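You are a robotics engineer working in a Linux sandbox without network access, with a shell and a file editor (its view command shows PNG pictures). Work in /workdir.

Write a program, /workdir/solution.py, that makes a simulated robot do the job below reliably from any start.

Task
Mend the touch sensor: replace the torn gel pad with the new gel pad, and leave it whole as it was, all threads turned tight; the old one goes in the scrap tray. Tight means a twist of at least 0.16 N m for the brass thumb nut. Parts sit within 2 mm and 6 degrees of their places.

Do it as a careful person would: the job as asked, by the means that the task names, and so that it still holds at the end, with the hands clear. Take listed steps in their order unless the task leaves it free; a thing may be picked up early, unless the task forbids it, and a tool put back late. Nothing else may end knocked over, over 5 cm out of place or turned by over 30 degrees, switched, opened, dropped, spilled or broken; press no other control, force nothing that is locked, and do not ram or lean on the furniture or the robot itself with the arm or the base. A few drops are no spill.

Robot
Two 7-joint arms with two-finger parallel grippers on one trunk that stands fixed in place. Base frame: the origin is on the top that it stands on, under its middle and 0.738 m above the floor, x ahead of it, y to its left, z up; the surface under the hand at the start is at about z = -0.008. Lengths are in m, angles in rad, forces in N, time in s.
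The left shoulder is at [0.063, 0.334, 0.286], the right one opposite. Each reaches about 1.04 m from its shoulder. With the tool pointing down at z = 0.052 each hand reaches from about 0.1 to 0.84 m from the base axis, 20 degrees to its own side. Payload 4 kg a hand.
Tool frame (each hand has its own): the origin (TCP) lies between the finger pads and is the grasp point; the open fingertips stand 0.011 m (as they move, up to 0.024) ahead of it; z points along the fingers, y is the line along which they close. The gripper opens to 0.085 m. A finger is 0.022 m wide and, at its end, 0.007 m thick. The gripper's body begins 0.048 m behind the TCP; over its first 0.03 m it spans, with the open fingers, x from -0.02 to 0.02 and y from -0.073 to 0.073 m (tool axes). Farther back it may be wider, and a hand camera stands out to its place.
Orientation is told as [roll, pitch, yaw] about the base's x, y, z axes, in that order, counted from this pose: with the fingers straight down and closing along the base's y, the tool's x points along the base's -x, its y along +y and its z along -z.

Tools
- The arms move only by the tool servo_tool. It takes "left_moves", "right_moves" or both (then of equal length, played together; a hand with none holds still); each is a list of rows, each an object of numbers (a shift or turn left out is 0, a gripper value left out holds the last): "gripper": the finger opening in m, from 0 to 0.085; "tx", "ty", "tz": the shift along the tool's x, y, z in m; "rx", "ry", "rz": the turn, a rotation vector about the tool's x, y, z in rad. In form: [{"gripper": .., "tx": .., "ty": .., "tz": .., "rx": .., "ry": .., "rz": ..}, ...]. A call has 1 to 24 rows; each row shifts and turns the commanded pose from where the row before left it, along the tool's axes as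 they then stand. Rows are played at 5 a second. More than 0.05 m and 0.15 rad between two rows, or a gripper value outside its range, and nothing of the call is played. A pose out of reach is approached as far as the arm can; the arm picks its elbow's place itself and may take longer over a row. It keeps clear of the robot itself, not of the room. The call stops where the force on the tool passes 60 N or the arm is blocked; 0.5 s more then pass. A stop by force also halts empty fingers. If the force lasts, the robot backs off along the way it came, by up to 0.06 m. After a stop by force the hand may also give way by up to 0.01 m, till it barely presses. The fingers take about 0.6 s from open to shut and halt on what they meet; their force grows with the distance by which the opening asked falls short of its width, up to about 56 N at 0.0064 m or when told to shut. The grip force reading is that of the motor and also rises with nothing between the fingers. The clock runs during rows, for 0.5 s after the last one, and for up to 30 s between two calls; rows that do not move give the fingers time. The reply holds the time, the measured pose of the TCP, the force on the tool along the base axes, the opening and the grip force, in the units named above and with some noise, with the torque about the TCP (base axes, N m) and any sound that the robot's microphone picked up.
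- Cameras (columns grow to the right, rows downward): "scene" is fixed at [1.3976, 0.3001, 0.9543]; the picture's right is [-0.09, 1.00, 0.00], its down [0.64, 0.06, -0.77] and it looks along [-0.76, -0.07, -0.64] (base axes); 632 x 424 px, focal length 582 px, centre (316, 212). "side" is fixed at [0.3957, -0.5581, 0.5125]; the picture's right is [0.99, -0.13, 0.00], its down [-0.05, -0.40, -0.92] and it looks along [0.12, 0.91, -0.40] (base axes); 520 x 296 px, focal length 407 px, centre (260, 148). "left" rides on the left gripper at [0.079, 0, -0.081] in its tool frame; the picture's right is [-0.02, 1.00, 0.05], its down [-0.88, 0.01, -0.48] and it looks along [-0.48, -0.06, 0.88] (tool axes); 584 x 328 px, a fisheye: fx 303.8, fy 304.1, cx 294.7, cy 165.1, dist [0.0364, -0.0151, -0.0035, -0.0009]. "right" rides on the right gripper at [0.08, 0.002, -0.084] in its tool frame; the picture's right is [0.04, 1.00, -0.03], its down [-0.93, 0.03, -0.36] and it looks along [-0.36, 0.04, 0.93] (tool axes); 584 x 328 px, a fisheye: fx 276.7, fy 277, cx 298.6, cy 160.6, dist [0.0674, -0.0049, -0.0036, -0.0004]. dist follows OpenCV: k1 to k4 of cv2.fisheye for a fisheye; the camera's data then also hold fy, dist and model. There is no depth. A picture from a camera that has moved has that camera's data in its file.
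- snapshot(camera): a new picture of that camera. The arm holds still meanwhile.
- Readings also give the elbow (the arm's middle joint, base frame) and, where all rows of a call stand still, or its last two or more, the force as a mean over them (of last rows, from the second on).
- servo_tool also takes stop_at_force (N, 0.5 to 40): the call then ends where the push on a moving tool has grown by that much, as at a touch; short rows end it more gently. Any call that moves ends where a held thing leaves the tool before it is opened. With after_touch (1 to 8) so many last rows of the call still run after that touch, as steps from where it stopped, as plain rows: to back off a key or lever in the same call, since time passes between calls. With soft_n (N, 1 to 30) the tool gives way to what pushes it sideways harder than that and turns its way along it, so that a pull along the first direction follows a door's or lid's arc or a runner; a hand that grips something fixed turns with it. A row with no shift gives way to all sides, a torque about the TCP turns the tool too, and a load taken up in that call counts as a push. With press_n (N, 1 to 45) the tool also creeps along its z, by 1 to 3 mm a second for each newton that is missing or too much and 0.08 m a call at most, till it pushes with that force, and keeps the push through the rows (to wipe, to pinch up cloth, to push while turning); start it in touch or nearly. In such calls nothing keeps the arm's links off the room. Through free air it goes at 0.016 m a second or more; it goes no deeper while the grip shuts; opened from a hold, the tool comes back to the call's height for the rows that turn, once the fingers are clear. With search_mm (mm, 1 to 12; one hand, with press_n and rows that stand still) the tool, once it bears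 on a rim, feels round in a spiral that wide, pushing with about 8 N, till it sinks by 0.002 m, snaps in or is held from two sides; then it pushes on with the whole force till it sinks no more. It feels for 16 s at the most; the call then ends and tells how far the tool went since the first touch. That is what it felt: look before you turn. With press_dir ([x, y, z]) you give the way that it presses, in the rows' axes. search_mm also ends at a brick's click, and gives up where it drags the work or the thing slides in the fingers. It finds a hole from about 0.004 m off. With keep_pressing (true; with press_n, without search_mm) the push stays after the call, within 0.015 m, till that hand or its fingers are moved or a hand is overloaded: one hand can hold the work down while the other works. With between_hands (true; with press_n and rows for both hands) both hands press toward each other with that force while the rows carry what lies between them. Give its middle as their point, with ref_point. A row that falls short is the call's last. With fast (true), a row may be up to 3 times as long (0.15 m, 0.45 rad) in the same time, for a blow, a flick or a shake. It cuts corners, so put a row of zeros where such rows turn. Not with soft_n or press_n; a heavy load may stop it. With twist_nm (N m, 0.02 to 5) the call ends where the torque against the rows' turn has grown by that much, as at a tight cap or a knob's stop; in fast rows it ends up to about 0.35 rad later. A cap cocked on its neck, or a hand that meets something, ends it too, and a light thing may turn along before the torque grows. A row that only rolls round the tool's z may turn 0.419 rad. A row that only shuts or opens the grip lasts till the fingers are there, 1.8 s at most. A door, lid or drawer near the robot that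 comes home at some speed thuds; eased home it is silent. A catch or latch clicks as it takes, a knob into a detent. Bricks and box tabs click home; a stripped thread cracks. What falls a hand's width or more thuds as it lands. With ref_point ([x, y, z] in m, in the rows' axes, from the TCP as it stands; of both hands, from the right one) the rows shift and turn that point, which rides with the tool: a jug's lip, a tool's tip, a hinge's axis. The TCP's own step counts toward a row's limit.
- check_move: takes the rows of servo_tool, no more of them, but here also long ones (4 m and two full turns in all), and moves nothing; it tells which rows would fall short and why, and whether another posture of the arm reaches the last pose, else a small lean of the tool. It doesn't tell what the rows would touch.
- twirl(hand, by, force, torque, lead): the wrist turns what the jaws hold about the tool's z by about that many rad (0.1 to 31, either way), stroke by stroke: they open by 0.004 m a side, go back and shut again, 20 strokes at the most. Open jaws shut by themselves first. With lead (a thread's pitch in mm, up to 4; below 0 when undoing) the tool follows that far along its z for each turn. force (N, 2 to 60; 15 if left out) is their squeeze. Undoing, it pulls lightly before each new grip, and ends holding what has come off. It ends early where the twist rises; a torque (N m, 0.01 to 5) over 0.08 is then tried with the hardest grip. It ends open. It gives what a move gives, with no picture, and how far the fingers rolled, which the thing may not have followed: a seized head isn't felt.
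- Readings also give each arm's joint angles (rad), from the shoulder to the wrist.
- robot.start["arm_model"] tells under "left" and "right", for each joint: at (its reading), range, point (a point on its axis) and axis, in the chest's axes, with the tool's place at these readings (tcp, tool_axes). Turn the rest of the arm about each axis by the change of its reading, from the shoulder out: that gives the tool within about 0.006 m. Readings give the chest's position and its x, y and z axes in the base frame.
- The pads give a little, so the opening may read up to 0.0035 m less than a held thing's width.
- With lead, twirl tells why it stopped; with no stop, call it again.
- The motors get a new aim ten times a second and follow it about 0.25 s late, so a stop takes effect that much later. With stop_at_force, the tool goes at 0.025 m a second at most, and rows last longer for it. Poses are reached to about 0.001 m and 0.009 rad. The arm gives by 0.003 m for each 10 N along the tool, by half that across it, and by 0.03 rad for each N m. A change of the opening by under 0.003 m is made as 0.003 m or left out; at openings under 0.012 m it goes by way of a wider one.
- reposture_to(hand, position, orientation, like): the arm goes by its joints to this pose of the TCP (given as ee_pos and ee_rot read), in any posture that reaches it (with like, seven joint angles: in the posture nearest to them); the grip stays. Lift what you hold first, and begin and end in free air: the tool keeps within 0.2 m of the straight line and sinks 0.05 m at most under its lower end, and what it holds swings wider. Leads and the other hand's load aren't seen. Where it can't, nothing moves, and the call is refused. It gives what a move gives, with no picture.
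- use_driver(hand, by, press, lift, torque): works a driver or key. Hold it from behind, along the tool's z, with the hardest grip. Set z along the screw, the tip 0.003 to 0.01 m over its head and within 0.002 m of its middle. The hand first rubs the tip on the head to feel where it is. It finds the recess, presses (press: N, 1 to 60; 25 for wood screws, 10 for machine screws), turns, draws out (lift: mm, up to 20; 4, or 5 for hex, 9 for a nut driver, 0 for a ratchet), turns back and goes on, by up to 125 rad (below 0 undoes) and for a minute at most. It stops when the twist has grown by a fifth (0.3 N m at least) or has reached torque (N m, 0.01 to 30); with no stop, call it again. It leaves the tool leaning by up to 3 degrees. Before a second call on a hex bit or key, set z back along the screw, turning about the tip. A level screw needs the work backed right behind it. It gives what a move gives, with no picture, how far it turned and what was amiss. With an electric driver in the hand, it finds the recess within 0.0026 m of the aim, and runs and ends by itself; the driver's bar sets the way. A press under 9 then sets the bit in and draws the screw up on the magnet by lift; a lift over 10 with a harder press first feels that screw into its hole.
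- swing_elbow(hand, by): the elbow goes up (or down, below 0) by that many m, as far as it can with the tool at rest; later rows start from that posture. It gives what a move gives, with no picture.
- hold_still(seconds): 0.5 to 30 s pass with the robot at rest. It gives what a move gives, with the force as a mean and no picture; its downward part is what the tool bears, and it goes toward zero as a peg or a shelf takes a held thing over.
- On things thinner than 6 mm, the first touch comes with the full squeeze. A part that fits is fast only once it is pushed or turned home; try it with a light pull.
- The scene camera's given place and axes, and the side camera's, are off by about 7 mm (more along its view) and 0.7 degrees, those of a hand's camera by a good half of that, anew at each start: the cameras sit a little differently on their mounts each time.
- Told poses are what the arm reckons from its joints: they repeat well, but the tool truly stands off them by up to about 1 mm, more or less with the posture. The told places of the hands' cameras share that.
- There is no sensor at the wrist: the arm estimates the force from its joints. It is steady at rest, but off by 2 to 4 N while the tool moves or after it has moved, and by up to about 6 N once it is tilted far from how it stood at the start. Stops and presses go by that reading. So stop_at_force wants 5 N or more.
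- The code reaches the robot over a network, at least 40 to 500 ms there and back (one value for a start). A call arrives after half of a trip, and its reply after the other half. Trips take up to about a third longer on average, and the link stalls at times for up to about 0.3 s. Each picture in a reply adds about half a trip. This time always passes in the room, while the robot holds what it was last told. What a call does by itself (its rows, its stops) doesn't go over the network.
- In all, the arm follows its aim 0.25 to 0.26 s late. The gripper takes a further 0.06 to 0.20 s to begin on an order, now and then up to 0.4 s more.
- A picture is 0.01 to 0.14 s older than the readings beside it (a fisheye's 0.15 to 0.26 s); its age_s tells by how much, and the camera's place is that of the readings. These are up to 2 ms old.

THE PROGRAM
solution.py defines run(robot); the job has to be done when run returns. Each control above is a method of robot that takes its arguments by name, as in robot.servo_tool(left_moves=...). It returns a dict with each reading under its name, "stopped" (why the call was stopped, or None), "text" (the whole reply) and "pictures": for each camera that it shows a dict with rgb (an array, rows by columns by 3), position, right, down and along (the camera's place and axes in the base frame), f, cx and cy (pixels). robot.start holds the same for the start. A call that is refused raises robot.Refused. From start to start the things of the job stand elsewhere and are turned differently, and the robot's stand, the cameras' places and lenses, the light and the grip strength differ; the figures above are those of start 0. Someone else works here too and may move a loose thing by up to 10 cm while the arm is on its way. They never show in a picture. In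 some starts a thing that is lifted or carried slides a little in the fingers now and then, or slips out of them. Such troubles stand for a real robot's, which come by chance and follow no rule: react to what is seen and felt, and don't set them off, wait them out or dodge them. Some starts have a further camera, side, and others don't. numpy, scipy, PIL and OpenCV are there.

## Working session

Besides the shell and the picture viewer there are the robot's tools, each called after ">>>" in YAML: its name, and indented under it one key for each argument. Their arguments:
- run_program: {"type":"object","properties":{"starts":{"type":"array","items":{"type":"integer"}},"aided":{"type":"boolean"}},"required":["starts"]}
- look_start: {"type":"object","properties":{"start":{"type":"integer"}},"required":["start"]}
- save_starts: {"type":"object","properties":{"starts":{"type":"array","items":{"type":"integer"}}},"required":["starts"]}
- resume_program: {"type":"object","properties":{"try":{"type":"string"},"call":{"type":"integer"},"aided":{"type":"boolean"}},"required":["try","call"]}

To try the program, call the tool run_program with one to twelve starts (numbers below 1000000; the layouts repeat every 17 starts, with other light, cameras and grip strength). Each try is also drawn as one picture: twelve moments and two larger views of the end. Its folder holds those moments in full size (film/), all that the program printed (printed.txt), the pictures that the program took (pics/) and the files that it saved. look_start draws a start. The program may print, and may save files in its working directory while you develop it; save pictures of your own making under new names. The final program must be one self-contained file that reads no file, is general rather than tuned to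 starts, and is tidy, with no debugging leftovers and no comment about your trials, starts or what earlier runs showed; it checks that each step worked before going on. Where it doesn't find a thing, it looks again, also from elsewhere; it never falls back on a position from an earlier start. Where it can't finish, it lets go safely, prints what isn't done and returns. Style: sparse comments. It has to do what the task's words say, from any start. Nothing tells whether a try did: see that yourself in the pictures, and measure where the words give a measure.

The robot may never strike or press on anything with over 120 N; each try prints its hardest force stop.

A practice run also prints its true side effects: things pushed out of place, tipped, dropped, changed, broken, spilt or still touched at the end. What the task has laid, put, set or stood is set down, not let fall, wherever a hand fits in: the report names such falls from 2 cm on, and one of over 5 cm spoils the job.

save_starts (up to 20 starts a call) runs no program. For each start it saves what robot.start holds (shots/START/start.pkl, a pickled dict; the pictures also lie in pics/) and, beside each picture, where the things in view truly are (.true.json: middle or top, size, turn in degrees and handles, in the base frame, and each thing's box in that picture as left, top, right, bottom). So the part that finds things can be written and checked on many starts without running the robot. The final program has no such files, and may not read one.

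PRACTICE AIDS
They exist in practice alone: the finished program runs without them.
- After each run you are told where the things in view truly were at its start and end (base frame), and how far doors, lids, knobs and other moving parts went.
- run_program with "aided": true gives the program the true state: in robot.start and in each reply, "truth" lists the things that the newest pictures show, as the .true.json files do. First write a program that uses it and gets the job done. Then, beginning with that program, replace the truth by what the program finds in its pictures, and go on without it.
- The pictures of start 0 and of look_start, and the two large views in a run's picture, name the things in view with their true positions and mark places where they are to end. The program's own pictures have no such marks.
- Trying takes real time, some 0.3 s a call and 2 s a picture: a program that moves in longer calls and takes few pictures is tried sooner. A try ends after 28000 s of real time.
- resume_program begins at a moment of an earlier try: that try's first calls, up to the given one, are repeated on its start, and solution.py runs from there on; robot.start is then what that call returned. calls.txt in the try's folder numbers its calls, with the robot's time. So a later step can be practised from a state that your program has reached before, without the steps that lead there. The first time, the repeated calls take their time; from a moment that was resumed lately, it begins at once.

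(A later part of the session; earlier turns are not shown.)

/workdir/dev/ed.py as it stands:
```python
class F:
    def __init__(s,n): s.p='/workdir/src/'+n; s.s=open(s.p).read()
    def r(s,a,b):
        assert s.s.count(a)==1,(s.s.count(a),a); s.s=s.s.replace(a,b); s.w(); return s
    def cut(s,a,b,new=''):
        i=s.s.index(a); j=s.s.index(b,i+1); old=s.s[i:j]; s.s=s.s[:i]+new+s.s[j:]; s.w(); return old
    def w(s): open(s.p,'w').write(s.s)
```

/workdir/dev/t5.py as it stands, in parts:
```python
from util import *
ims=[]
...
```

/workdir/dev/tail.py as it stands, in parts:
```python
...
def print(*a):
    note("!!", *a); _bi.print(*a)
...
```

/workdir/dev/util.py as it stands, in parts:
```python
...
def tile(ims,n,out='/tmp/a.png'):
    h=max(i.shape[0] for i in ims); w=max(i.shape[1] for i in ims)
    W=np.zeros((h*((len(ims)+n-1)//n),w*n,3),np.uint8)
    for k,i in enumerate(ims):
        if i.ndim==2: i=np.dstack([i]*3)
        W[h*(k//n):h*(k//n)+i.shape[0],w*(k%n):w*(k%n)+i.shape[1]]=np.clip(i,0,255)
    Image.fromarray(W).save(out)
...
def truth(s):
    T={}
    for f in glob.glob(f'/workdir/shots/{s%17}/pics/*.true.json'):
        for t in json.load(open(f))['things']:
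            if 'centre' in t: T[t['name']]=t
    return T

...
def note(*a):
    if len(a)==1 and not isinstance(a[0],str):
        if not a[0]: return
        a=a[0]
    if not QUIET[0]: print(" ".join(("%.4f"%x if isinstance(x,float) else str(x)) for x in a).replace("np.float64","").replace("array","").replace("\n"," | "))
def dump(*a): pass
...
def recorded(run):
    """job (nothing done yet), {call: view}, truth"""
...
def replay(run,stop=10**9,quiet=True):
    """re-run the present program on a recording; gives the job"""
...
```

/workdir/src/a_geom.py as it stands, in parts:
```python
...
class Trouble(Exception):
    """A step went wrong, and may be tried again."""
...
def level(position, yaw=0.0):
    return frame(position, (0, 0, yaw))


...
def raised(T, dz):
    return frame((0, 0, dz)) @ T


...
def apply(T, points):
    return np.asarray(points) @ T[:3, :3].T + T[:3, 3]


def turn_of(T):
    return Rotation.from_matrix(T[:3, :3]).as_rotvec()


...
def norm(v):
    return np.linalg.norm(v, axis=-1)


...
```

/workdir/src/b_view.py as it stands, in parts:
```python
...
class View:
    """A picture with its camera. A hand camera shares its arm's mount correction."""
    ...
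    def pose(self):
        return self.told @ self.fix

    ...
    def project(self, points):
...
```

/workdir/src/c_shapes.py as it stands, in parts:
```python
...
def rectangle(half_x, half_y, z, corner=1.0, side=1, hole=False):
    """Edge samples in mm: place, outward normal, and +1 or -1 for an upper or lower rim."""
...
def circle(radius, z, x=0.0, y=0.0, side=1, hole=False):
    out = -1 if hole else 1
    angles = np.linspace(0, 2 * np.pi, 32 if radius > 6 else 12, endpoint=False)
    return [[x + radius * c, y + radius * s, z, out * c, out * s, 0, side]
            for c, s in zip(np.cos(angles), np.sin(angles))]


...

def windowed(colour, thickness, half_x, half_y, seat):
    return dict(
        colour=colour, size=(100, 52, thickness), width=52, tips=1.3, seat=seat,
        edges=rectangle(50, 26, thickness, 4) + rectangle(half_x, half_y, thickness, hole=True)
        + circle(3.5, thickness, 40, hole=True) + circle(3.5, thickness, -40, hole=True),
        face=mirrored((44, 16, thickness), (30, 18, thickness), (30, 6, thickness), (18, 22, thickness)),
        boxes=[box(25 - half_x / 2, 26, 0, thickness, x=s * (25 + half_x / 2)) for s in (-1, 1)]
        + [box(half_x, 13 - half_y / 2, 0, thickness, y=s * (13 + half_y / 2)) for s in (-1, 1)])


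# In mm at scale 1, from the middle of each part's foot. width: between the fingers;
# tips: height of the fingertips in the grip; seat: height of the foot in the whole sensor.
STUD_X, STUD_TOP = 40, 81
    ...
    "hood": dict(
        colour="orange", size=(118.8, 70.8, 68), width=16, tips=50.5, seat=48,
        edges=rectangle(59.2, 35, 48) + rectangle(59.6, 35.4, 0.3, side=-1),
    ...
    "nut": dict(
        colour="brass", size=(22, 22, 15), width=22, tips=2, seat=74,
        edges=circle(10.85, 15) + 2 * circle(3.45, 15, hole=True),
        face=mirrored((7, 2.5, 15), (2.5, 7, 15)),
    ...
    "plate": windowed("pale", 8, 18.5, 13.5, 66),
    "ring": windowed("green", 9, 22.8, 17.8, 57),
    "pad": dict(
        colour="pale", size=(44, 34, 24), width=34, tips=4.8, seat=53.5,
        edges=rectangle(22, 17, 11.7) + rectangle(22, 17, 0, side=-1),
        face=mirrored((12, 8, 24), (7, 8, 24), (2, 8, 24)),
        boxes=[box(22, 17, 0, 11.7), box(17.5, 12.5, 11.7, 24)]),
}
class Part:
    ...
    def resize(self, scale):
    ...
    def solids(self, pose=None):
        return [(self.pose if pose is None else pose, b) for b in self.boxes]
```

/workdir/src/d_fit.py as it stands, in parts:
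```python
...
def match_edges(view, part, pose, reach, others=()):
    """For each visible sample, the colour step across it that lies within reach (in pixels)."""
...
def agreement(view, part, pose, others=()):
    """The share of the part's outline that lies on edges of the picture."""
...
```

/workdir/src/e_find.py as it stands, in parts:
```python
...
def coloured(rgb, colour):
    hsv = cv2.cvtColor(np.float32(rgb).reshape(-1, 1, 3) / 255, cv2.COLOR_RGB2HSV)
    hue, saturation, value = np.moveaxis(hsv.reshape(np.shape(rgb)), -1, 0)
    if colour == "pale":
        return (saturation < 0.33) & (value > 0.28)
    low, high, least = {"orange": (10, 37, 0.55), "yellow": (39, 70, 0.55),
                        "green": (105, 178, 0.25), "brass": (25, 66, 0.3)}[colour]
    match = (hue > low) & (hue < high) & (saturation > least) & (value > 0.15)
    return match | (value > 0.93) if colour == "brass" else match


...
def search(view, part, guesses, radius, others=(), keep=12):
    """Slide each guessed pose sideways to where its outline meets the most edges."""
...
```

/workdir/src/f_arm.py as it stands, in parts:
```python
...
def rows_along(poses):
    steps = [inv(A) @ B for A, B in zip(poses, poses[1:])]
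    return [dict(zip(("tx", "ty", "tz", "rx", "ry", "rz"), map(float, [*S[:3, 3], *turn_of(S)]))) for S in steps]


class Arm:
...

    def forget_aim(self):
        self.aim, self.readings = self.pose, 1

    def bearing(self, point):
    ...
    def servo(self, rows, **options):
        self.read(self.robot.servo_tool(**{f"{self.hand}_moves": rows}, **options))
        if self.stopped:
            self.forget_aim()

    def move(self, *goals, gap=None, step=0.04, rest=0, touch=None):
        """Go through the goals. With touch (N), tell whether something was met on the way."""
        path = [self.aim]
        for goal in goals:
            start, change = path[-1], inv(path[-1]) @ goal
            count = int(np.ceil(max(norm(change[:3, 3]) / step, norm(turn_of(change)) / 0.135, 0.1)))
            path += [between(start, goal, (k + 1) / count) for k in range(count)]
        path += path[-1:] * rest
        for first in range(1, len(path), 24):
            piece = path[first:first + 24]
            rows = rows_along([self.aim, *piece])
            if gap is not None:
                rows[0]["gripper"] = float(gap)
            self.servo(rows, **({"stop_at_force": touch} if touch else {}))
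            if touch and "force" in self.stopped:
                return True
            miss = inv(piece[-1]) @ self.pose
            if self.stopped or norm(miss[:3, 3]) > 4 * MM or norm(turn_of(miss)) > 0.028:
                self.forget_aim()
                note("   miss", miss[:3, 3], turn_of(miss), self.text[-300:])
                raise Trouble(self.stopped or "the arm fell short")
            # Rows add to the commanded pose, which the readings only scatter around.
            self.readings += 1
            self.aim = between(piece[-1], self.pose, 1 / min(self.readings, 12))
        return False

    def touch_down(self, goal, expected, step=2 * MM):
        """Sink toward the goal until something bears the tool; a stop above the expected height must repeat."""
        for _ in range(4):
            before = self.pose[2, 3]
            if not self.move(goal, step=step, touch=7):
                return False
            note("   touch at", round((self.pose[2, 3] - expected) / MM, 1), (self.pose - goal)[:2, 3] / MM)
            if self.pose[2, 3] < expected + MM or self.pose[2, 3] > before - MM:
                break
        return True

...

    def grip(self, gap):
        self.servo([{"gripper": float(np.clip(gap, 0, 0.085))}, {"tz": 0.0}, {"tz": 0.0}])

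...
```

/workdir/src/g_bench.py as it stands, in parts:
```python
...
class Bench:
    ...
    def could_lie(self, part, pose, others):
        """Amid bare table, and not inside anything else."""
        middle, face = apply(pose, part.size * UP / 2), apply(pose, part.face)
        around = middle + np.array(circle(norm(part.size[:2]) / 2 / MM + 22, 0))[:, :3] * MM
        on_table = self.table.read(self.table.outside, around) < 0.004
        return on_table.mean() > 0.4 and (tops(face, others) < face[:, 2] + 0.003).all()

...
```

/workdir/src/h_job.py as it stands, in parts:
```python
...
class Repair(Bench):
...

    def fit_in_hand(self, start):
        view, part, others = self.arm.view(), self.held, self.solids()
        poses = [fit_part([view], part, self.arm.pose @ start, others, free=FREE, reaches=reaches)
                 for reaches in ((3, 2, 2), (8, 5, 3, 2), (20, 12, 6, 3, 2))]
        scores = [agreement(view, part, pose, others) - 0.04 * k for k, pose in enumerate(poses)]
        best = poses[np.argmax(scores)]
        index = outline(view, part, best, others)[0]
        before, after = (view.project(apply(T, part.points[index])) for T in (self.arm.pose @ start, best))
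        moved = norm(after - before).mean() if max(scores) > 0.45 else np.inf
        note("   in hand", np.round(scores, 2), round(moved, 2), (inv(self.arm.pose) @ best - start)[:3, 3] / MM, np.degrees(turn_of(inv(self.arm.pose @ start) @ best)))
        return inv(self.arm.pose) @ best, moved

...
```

>>> resume_program:
  try: "010_start15"
  call: 152
  aided: true

```text
start 15: the program ran to its end; ended at 814 s after 95 calls; force stops 0; side effects: the hand isn't clear of ts clamp; picture: runs/011_start15/film.png
truly, at the start (base frame, m): new gel pad middle [0.107, 0.212, 0.004], turned -75.0 degrees; dust hood middle [0.144, 0.065, 0.077], turned 96.0 degrees; scrap tray top [0.216, -0.158, -0.005], turned 95.0 degrees; scrap tray middle [0.216, -0.158, 0.006], turned 95.0 degrees
truly, at the end (base frame, m): new gel pad middle [0.107, 0.212, 0.004], turned -75.0 degrees; light ring middle [0.144, 0.065, 0.055], turned 96.0 degrees; clamp plate middle [0.144, 0.066, 0.064], turned 96.0 degrees; brass thumb nut middle [0.024, 0.155, -0.001], turned -54.0 degrees; brass thumb nut middle [0.265, 0.021, -0.001], turned 7.0 degrees; dust hood middle [0.265, 0.14, 0.027], turned 96.0 degrees; torn gel pad middle [0.144, 0.065, 0.06], turned 96.0 degrees; scrap tray top [0.216, -0.158, -0.005], turned 95.0 degrees; scrap tray middle [0.216, -0.158, 0.006], turned 95.0 degrees; leaflet middle [-0.188, 0.103, 0.123], turned 100.0 degrees
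trial 0 0.0435
   t680.6 up9.8 plate0/0 gap44.1 F0 fz3.0 STOP
trial 1 0.0
   t688.8 up10.2 plate9/0 gap54.5 F40 fz0.6 None
   t691.6 up10.7 plate10/0 gap54.5 F41 fz0.6 None
   t694.4 up10.7 plate10/0 gap54.5 F40 fz0.5 None
   t696.2 up11.3 plate0/0 gap26.4 F23 fz2.8 STOP
trial 2 0.0435
   t704.2 up9.8 plate10/0 gap54.8 F41 fz-0.2 None
   t707.0 up9.6 plate10/0 gap54.8 F40 fz-0.2 None
   t709.8 up9.6 plate10/0 gap54.8 F41 fz-0.2 None
   t712.9 up9.7 plate10/0 gap54.8 F40 fz-0.7 None
   t716.1 up10.0 plate10/0 gap54.8 F40 fz-0.3 None
trial 3 0.0
   t723.1 up10.0 plate10/0 gap54.5 F41 fz0.9 None
   t725.9 up9.8 plate10/0 gap54.5 F41 fz1.0 None
   t728.7 up9.8 plate10/0 gap54.5 F40 fz0.8 None
   t731.8 up10.2 plate10/0 gap54.5 F41 fz2.8 None
   t735.0 up9.7 plate10/0 gap54.5 F40 fz1.6 None
trial 4 0.0435
   t741.8 up10.9 plate10/0 gap54.5 F40 fz1.7 None
   t744.6 up10.7 plate10/0 gap54.5 F41 fz1.6 None
   t747.4 up10.7 plate10/0 gap54.5 F41 fz1.5 None
   t750.5 up10.9 plate10/0 gap54.5 F41 fz2.4 None
   t753.7 up10.5 plate10/0 gap54.5 F40 fz2.1 None
trial 5 0.0
   t760.7 up10.1 plate10/0 gap54.5 F41 fz0.2 None
   t763.5 up10.0 plate10/0 gap54.5 F40 fz0.8 None
   t766.3 up9.9 plate10/0 gap54.5 F40 fz0.5 None
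   t769.4 up9.8 plate9/0 gap54.5 F41 fz1.4 None
   t772.6 up10.0 plate9/0 gap54.5 F40 fz0.4 None
trial 6 0.0435
   t779.4 up9.7 plate9/0 gap54.5 F41 fz-0.8 None
   t782.2 up9.5 plate9/0 gap54.5 F41 fz-0.7 None
   t784.9 up9.5 plate9/0 gap54.5 F41 fz-0.7 None
   t788.1 up9.3 plate9/0 gap54.5 F41 fz-0.4 None
   t791.3 up9.3 plate9/0 gap54.5 F41 fz0.9 None
trial 7 0.0
   t798.4 up10.1 plate10/0 gap54.5 F41 fz-0.4 None
   t801.2 up9.9 plate9/0 gap54.5 F40 fz-0.4 None
   t803.9 up9.9 plate9/0 gap54.5 F41 fz-0.3 None
   t807.1 up9.9 plate9/0 gap54.5 F40 fz2.9 None
   t810.2 up10.0 plate9/0 gap54.5 F40 fz1.7 None
```

```bash
cd /workdir/dev; cat > m4.py <<'EOF'
from util import *
import copy
out=[]
oldfit=fit_part
for s in map(int,sys.argv[1:]):
    rec={}
    def fit_part(views,part,pose,others=(),**o):
        r=oldfit(views,part,pose,others,**o); who=sys._getframe(1).f_code.co_name
        if who=='<listcomp>': who=sys._getframe(2).f_code.co_name
        if who in('locate','confirm','fit_in_hand'):
            v=views[-1]
            rec.setdefault(id(v),dict(s=s,who=who,view=v,name=part.name,kind=part.kind,scale=part.scale,start=pose,seat=part.seat,seated=pose is part.seat,others=others,fits=[]))['fits'].append(r)
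        return r
    job=replay(f'010_start{s}')
    for d in rec.values(): d['ground']=job.ground; d['view'].rgb=d['view'].rgb.astype(np.uint8); d['view']=d['view'].__dict__
    pickle.dump(list(rec.values()),open(f'/tmp/m4_{s}.pkl','wb'))
EOF
sed -i 's/^from util import \*$/exec(open("util.py").read())/' m4.py
(python3 m4.py 1 2 3 > /tmp/o1 2>&1 &  python3 m4.py 9 11 15 > /tmp/o2 2>&1; wait); cat /tmp/o1 /tmp/o2
cat > m5.py <<'EOF'
from util import *
D=[]
for s in (1,2,3,9,11,15):
    for d in pickle.load(open(f'/tmp/m4_{s}.pkl','rb')):
        v=View.__new__(View); v.__dict__=d['view']; v.rgb=np.float32(v.rgb); d['view']=v; d['part']=Part(d['name'],d['kind'],d['scale']); D.append(d)
def resid(d,pose):
    v,p=d['view'],d['part']
    i,f,n,w=match_edges(v,p,pose,3,d['others']); P=apply(pose,p.points[i]); N=p.normals[i]@pose[:3,:3].T
    px=v.project(P); k=((v.project(P+N*MM)-px)*n).sum(1); r=((f-px)*n).sum(1)/k
    to=(v.eye-P); to/=norm(to)[:,None]; c=(to*N).sum(1)
    hole=((p.points[i]*p.normals[i]).sum(1)<0)|((abs(abs(p.points[i,0])/p.scale-.04)<.004)&(abs(p.points[i,1])<.005))
    stud=(abs(abs(p.points[i,0])/p.scale-.04)<.004)&(abs(p.points[i,1])<.005)
    o={}
    for a in range(len(i)):
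        if w[a]>0.2: o.setdefault(('stud' if stud[a] else 'hole' if hole[a] else 'top' if p.sides[i[a]]>0 else 'foot')+'-'+('near' if c[a]>0.15 else 'far' if c[a]<-0.33 else 'side'),[]).append(r[a])
    return {k:round(float(np.median(x)),2) for k,x in sorted(o.items())}
if __name__=='__main__':
  for kind in ('hood','nut','plate','ring','pad'):
    for d in D:
        if d['kind']==kind and d['seated'] and d['name']!='new gel pad': print(d['s'],kind,' '.join(f'{k}:{x}' for k,x in resid(d,d['seat']).items()))
EOF
python3 m5.py
```

```text
new gel pad: it did not go on
new gel pad: it did not go on
new gel pad: it did not go on
new gel pad: it slid in the fingers
new gel pad: it did not go on
Stopped: the new gel pad could not be brought to its place.
Not done: fit the new gel pad, fit the light ring, fit the clamp plate, fit the second thumb nut, fit the first thumb nut, fit the dust hood.
new gel pad: it did not go on
new gel pad: it did not go on
new gel pad: it did not go on
new gel pad: it did not go on
Stopped: the new gel pad could not be brought to its place.
Not done: fit the new gel pad, fit the light ring, fit the clamp plate, fit the second thumb nut, fit the first thumb nut, fit the dust hood.
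torn gel pad: the tray is not under it
torn gel pad: the tray is not under it
torn gel pad: the tray is not under it
torn gel pad: the tray is not under it
torn gel pad: the tray is not under it
torn gel pad: the tray is not under it
torn gel pad: the tray is not under it
torn gel pad: the tray is not under it
torn gel pad: the tray is not under it
Stopped: the torn gel pad could not be brought to its place.
Not done: scrap the torn gel pad, fit the new gel pad, fit the light ring, fit the clamp plate, fit the second thumb nut, fit the first thumb nut, fit the dust hood.
dust hood: the arm fell short
dust hood: the arm fell short
clamp plate: stopped in row 10 (left hand): the held thing left the tool; the commanded pose is now the measured one
new gel pad: the arm fell short
new gel pad: it did not go on
new gel pad: the arm fell short
new gel pad: it did not go on
new gel pad: the arm fell short
new gel pad: it did not go on
new gel pad: the arm fell short
new gel pad: it did not go on
new gel pad: the arm fell short
new gel pad: it did not go on
Stopped: the new gel pad could not be brought to its place.
Not done: fit the new gel pad, fit the light ring, fit the clamp plate, fit the second thumb nut, fit the first thumb nut, fit the dust hood.
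new gel pad: the fingers missed it
new gel pad: it did not go on
new gel pad: it did not go on
new gel pad: it did not go on
new gel pad: it did not go on
new gel pad: the arm fell short
Stopped: the new gel pad could not be brought to its place.
Not done: fit the new gel pad, fit the light ring, fit the clamp plate, fit the second thumb nut, fit the first thumb nut, fit the dust hood.
clamp plate: stopped in row 7 (right hand): the held thing left the tool; the commanded pose is now the measured one
clamp plate: stopped in row 9 (right hand): the held thing left the tool; the commanded pose is now the measured one
clamp plate: stopped in row 5 (right hand): the held thing left the tool; the commanded pose is now the measured one
Stopped: the clamp plate was not found.
Not done: take off the clamp plate, take off the light ring, scrap the torn gel pad, fit the new gel pad, fit the light ring, fit the clamp plate, fit the second thumb nut, fit the first thumb nut, fit the dust hood.
1 hood foot-side:0.1 top-far:-0.39 top-side:0.07
2 hood foot-side:-0.28 top-far:0.37 top-near:-0.3 top-side:0.39
3 hood foot-side:-0.03 top-far:0.05 top-near:-0.03 top-side:0.0
9 hood foot-side:-0.08 top-far:-0.06 top-side:0.0
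11 hood foot-side:-0.19 top-far:-0.19 top-side:0.04
15 hood foot-side:-0.06 top-far:-0.36 top-side:0.39
1 nut hole-far:0.72 hole-near:-0.02 hole-side:0.4 top-far:0.18 top-near:-0.38 top-side:0.26
1 nut hole-far:0.68 hole-near:-0.09 hole-side:0.39 top-far:0.15 top-near:-0.48 top-side:0.17
2 nut hole-far:0.45 hole-near:0.07 hole-side:0.34 top-far:0.02 top-near:-0.23 top-side:0.28
2 nut hole-far:0.3 hole-near:0.41 hole-side:0.28 top-far:-0.03 top-near:0.11 top-side:-0.03
3 nut hole-far:1.2 hole-near:-0.27 hole-side:0.62 top-far:0.64 top-near:-0.61 top-side:0.2
3 nut hole-far:0.27 hole-near:0.56 hole-side:0.38 top-far:-0.15 top-near:0.08 top-side:-0.18
9 nut hole-far:0.61 hole-near:-0.22 hole-side:0.57 top-far:0.44 top-near:-0.4 top-side:0.32
9 nut hole-far:0.33 hole-near:0.24 hole-side:0.22 top-far:-0.12 top-near:0.01 top-side:-0.03
11 nut hole-far:0.73 hole-near:0.02 hole-side:0.52 top-far:0.39 top-near:-0.33 top-side:0.22
11 nut hole-far:0.43 hole-near:0.21 hole-side:0.32 top-far:0.0 top-near:-0.16 top-side:0.02
15 nut hole-far:0.62 hole-near:0.32 hole-side:0.52 top-far:0.23 top-near:-0.37 top-side:0.08
15 nut hole-far:1.07 hole-near:-0.02 hole-side:0.7 top-far:0.34 top-near:-0.55 top-side:-0.09
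1 plate hole-far:-0.21 hole-side:-0.05 stud-far:0.08 stud-near:0.89 stud-side:-0.25 top-far:0.13 top-near:-0.13 top-side:0.21
2 plate hole-far:-0.05 hole-side:-0.18 stud-far:0.13 stud-near:-0.59 stud-side:-0.2 top-far:0.11 top-near:-0.01 top-side:0.21
3 plate hole-far:-0.11 hole-side:-0.03 stud-far:-0.11 stud-near:1.01 stud-side:-0.09 top-far:0.03 top-near:0.24 top-side:0.32
9 plate hole-far:-0.03 hole-side:-0.25 stud-far:0.1 stud-side:-0.13 top-far:0.28 top-near:0.02 top-side:0.27
11 plate hole-far:-0.06 hole-side:-0.14 stud-far:-0.11 stud-side:-0.14 top-far:0.1 top-near:-0.0 top-side:0.23
15 plate hole-far:0.18 hole-side:0.02 stud-far:0.05 stud-side:0.06 top-far:0.34 top-near:-0.1 top-side:0.26
1 ring hole-far:0.94 hole-near:0.5 hole-side:0.7 stud-far:0.28 stud-near:0.56 stud-side:0.46 top-far:-0.01 top-near:0.35 top-side:0.3
2 ring hole-far:0.83 hole-near:0.34 hole-side:0.81 stud-far:0.01 stud-near:0.29 stud-side:0.42 top-far:0.26 top-near:0.09 top-side:0.25
3 ring hole-far:0.9 hole-near:0.73 hole-side:0.72 stud-far:0.44 stud-near:0.29 stud-side:0.51 top-far:0.29 top-near:-0.04 top-side:0.29
9 ring hole-near:1.18 hole-side:0.71 stud-far:-0.05 stud-near:-0.84 stud-side:0.61 top-far:0.17 top-near:0.08 top-side:0.22
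11 ring hole-near:1.05 hole-side:0.73 stud-far:-0.23 stud-near:0.23 stud-side:0.47 top-far:0.14 top-near:0.08 top-side:0.21
1 pad top-far:0.23 top-near:-0.17 top-side:0.38
2 pad top-far:0.16 top-near:0.14 top-side:0.18
3 pad top-far:0.3 top-near:-0.16 top-side:0.3
9 pad top-far:0.49 top-near:-0.05 top-side:0.3
11 pad top-far:0.21 top-near:-0.15 top-side:0.31
```

```bash
cd /workdir/dev; grep -n "tray" ../runs/010_start3/log.txt | head -8 | cut -c1-120; cat > t6.py <<'EOF'
from util import *
job,V,T=recorded('010_start3')
L=[int(l[1:4]) for l in open('../runs/010_start3/log.txt') if 'tray shown' in l][0]
v=V[L]; m=coloured(v.rgb,'yellow')
job,W,T=recorded('010_start15')
tile([v.rgb,m*255,W[198].rgb,W[203].rgb,W[209].rgb,W[213].rgb],2)
hsv=cv2.cvtColor(v.rgb/255,cv2.COLOR_RGB2HSV)
print(hsv[60:300:40,200:420:50].round(2))
EOF
python3 t6.py
```

```text
5:[ 17   34.5] tray [ 0.4026  0.1453 -0.0066] 47.7928 [0.1626 0.1158]
14:[ 46   75.9] tray [ 0.4022  0.1461 -0.0046] 47.6165 [0.1624 0.1158]
51:[179  578.5] === bring torn gel pad put_in_tray
54:[193  597.0] tray [ 0.4051  0.1474 -0.0046] 47.7655 [0.1627 0.1142]
55:[196  599.9]    tray shown 288 0.6875
56:[199  602.8] tray [ 0.4047  0.1475 -0.0046] 47.6913 [0.1628 0.114 ]
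57:[202  605.7]    tray shown 288 0.6944
58:[205  608.6] tray [ 0.4051  0.1473 -0.0046] 47.8287 [0.1628 0.1139]
[[[30.    0.27  0.2 ]
  [32.    0.28  0.21]
  [33.75  0.29  0.22]
  [33.75  0.31  0.2 ]
  [33.75  0.28  0.22]]

 [[33.75  0.36  0.18]
  [32.73  0.28  0.15]
  [34.29  0.23  0.35]
  [41.25  0.77  0.73]
  [25.    0.51  0.18]]

 [[36.71  0.81  0.41]
  [38.38  0.85  0.51]
  [40.    0.85  0.61]
  [40.    0.84  0.63]
  [39.05  0.91  0.54]]

 [[41.02  0.85  0.82]
  [42.25  0.85  0.78]
  [41.9   0.85  0.82]
  [41.33  0.86  0.82]
  [39.62  0.91  0.67]]

 [[40.87  0.85  0.74]
  [38.92  0.29  0.5 ]
  [55.38  0.18  0.28]
  [41.09  0.85  0.76]
  [41.02  0.84  0.82]]

 [[39.71  0.88  0.62]
  [53.33  0.26  0.14]
  [41.05  0.29  0.26]
  [38.87  0.72  0.38]
  [25.71  0.26  0.21]]]
```

View /tmp/a.png

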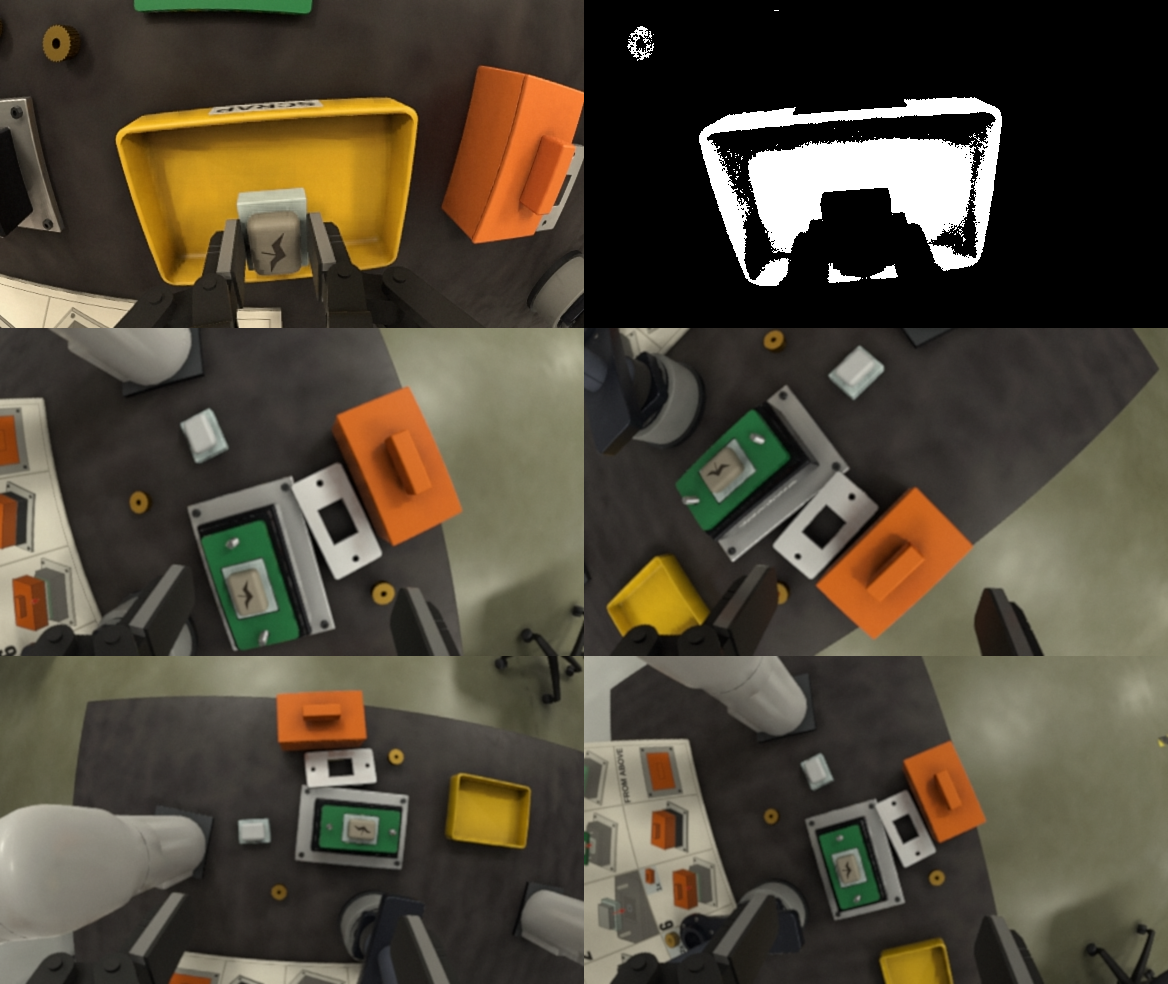

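```bash
cd /workdir/dev; cat > t7.py <<'EOF'
from util import *
R={'dust hood':[], 'scrap tray':[]}
for f in glob.glob('/workdir/shots/*/pics/*.true.json'):
    cam=f.split('_')[-1].split('.')[0]
    im=np.array(Image.open(f.replace('.true.json','.png')).convert('RGB')); hsv=cv2.cvtColor(cv2.GaussianBlur(np.float32(im)/255,(0,0),.8),cv2.COLOR_RGB2HSV)
    for t in json.load(open(f))['things']:
        if t['name'] in R and 'box' in t:
            l,tp,r,b=[max(0,int(x)) for x in t['box']]; h=hsv[tp:b,l:r].reshape(-1,3); h=h[(h[:,1]>.6)&(h[:,0]<80)&(h[:,2]>.15)]
            if len(h)>300: R[t['name']].append((*np.percentile(h[:,0],[5,50,95]).round(),np.percentile(h[:,1],10).round(2),cam,f.split('/')[3]))
for k,v in R.items():
    v=[x for x in v if x[4] in('left','right')]
    print(k,len(v)); print([tuple(map(str,x)) for x in sorted(v)[:5]]); print([tuple(map(str,x)) for x in sorted(v,key=lambda x:x[2])[-5:]])
job=replay('010_start15',197)
j2,W,T=recorded('010_start15')
p=job.plate; others=job.solids(p)
for n in (198,203,209,213):
    v=W[n]; v.fix=job.arm.fix
    c=np.array([0.189,0.177,job.ground])
    P=search(v,p,[level(c,y) for y in np.linspace(0,np.pi,30,endpoint=False)],0.75*v.eye[2],others)
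    print(n,[(T[:2,3],job.could_lie(p,T,others),round(agreement(v,p,fit_part([v],p,T,others),others),2)) for T in P[:2]])
im=cv2.imread('../runs/010_start15/table.png')[:,:,::-1]; im2=cv2.imread('../runs/010_start2/table.png')[:,:,::-1]
tile([cv2.resize(i,None,fx=2.4,fy=2.4) for i in (im,im2)],2)
EOF
python3 t7.py 2>&1 | grep -v "^clamp"
```

```text
dust hood 50
[('13.0', '16.0', '18.0', '0.61', 'left', '100003'), ('14.0', '16.0', '18.0', '0.64', 'left', '7'), ('15.0', '18.0', '18.0', '0.63', 'left', '555555'), ('16.0', '19.0', '20.0', '0.62', 'left', '13'), ('17.0', '20.0', '21.0', '0.63', 'left', '17')]
[('26.0', '29.0', '31.0', '0.69', 'left', '8'), ('27.0', '29.0', '31.0', '0.69', 'left', '0'), ('18.0', '21.0', '34.0', '0.75', 'right', '28'), ('24.0', '28.0', '44.0', '0.69', 'left', '70'), ('26.0', '28.0', '46.0', '0.72', 'left', '5')]
scrap tray 62
[('15.0', '39.0', '42.0', '0.61', 'left', '7'), ('27.0', '44.0', '47.0', '0.63', 'left', '5'), ('28.0', '28.0', '53.0', '0.72', 'right', '45'), ('32.0', '36.0', '41.0', '0.72', 'right', '66'), ('36.0', '39.0', '40.0', '0.78', 'right', '10')]
[('48.0', '52.0', '53.0', '0.65', 'left', '18'), ('28.0', '28.0', '53.0', '0.72', 'right', '45'), ('48.0', '51.0', '54.0', '0.72', 'left', '0'), ('48.0', '52.0', '54.0', '0.75', 'right', '4'), ('49.0', '53.0', '54.0', '0.64', 'left', '1')]
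replay ended 198 snapshot
198 [(array([0.2309, 0.1008]), np.False_, np.float64(0.76)), (array([0.2328, 0.0989]), np.False_, np.float64(0.76))]
203 [(array([0.2309, 0.0989]), np.False_, np.float64(0.78)), (array([0.2328, 0.0989]), np.False_, np.float64(0.78))]
209 [(array([0.2328, 0.1008]), np.False_, np.float64(0.9)), (array([0.2328, 0.0989]), np.False_, np.float64(0.9))]
213 [(array([0.2309, 0.1027]), np.False_, np.float64(0.92)), (array([0.2328, 0.0989]), np.False_, np.float64(0.92))]
```

View /tmp/a.png

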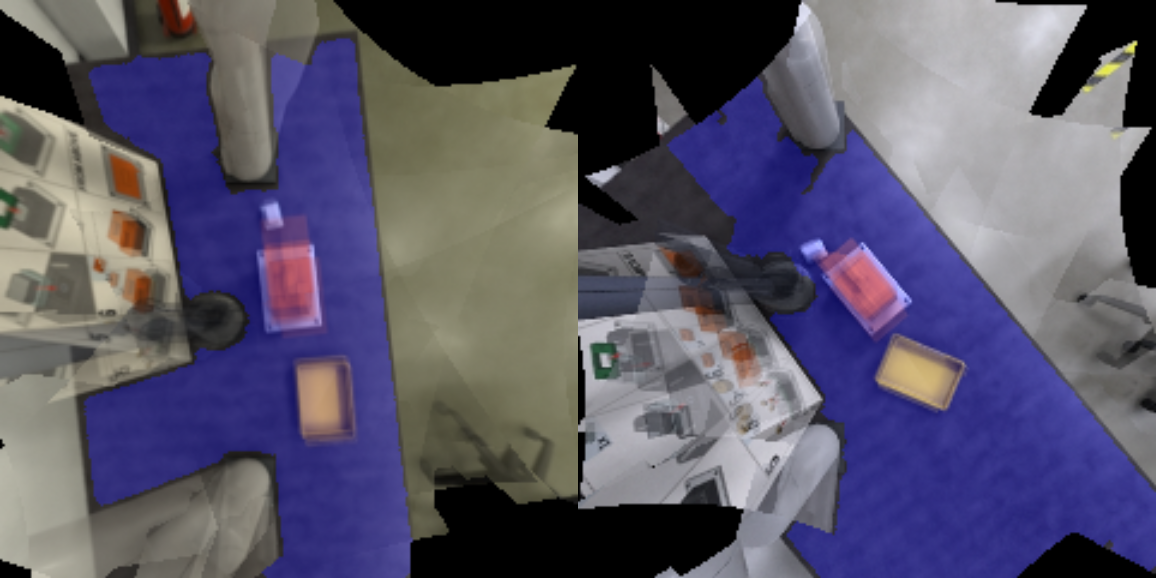

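```bash
cd /workdir/dev; cat > e1.py <<'EOF'
from ed import F
f=F('c_shapes.py')
f.r('''def windowed(colour, thickness, half_x, half_y, seat):
    return dict(
        colour=colour, size=(100, 52, thickness), width=52, tips=1.3, seat=seat,
        edges=rectangle(50, 26, thickness, 4) + rectangle(half_x, half_y, thickness, hole=True)
        + circle(3.5, thickness, 40, hole=True) + circle(3.5, thickness, -40, hole=True),''',
'''def windowed(colour, thickness, half_x, half_y, seat):
    return dict(
        colour=colour, size=(100, 52, thickness), width=52, tips=1.3, seat=seat, proud=6.5,
        edges=rectangle(50.2, 26.2, thickness + 0.2, 4) + rectangle(half_x, half_y, thickness, hole=True)
        + circle(3.3, thickness, 40, hole=True) + circle(3.3, thickness, -40, hole=True),''')
f.r('''# tips: height of the fingertips in the grip; seat: height of the foot in the whole sensor.''',
'''# tips: height of the fingertips in the grip; seat: height of the foot in the whole sensor;
# proud: a part that comes to rest higher than this over its seat has caught on something.''')
f.r('tips=50.5, seat=48,','tips=50.5, seat=48, proud=16,')
f.r('tips=2, seat=74,','tips=2, seat=74, proud=6.2,')
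f.r('circle(10.85, 15) + 2 * circle(3.45, 15, hole=True)','circle(10.9, 15.3) + 2 * circle(3.1, 15.2, hole=True)')
f.r('windowed("green", 9, 22.8, 17.8, 57)','windowed("green", 9, 22.3, 17.3, 57)')
f.r('tips=4.8, seat=53.5,','tips=4.8, seat=53.5, proud=1.5,')
f.r('rectangle(22, 17, 11.7) + rectangle(22, 17, 0, side=-1)','rectangle(22.15, 17.25, 12) + rectangle(22.1, 17.1, 0, side=-1)')
f.r('box(22, 17, 0, 11.7), box(17.5, 12.5, 11.7, 24)','box(22, 17, 0, 12), box(17.5, 12.5, 12, 24)')
F('e_find.py').r('"yellow": (39, 70, 0.55)','"yellow": (34, 70, 0.55)')

f=F('f_arm.py')
f.r('''            if self.stopped or norm(miss[:3, 3]) > 4 * MM or norm(turn_of(miss)) > 0.028:
                self.forget_aim()
''','''            if self.stopped or self.readings and (norm(miss[:3, 3]) > 4 * MM or norm(turn_of(miss)) > 0.028):
                self.forget_aim(strained=not self.stopped)
''')
f.r('''    def forget_aim(self):
        self.aim, self.readings = self.pose, 1
''','''    def forget_aim(self, strained=False):
        """Go on from the measured pose. Under strain the commanded one lies elsewhere, as the next move shows."""
        self.aim, self.readings = self.pose, 0 if strained else 1
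''')
f.cut('    def touch_down','    def grip','''    def touch_down(self, goal, step=2 * MM, beyond=0.012, early=MM):
        """Sink to the goal and beyond until something bears the tool; a stop that comes early must repeat."""
        for _ in range(4):
            before = self.pose[2, 3]
            if not self.move(raised(goal, -beyond), step=step, touch=7):
                return False
            note("   touch at", round((self.pose - goal)[2, 3] / MM, 1), np.round((self.pose - goal)[:2, 3] / MM, 1))
            if not goal[2, 3] + early < self.pose[2, 3] < before - MM:
                break
        return True

    def press(self, force, **options):
        self.servo([{"tz": 0.0}] * 8, press_n=force, **options)
        note("   press", force, options, self.pose[:3, 3], self.stopped[28:70], self.text.split("first touch")[1:])
        self.forget_aim(strained=not self.stopped)

    def pull_up(self, rise):
        """Rise slowly, and aim higher for as long as something holds the tool back."""
        start = self.pose[2, 3]
        for _ in range(4):
            self.servo(rows_along([raised(self.aim, dz) for dz in np.linspace(0, rise, 13)]) + [{"tz": 0.0}] * 4)
            if self.stopped or self.pose[2, 3] > start + rise / 2:
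                break
        note("   pull", (self.pose[2, 3] - start) / MM, self.stopped)
        self.forget_aim(strained=not self.stopped)
        if "left the tool" in self.stopped or self.pose[2, 3] < start + rise / 2:
            raise Trouble(self.stopped or "it is stuck")

''')
f.r('''        for first in range(1, len(path), 24):
            piece = path[first:first + 24]
''','''        for first in range(1, len(path), 24):
            piece, last = path[first:first + 24], first + 24 >= len(path)
''')
f.r('''            miss = inv(piece[-1]) @ self.pose
''','''            if touch and not (last or self.stopped):
                self.aim = piece[-1]
                continue
            miss = inv(piece[-1]) @ self.pose
''')
EOF
python3 e1.py
```

```text
(no output)
```

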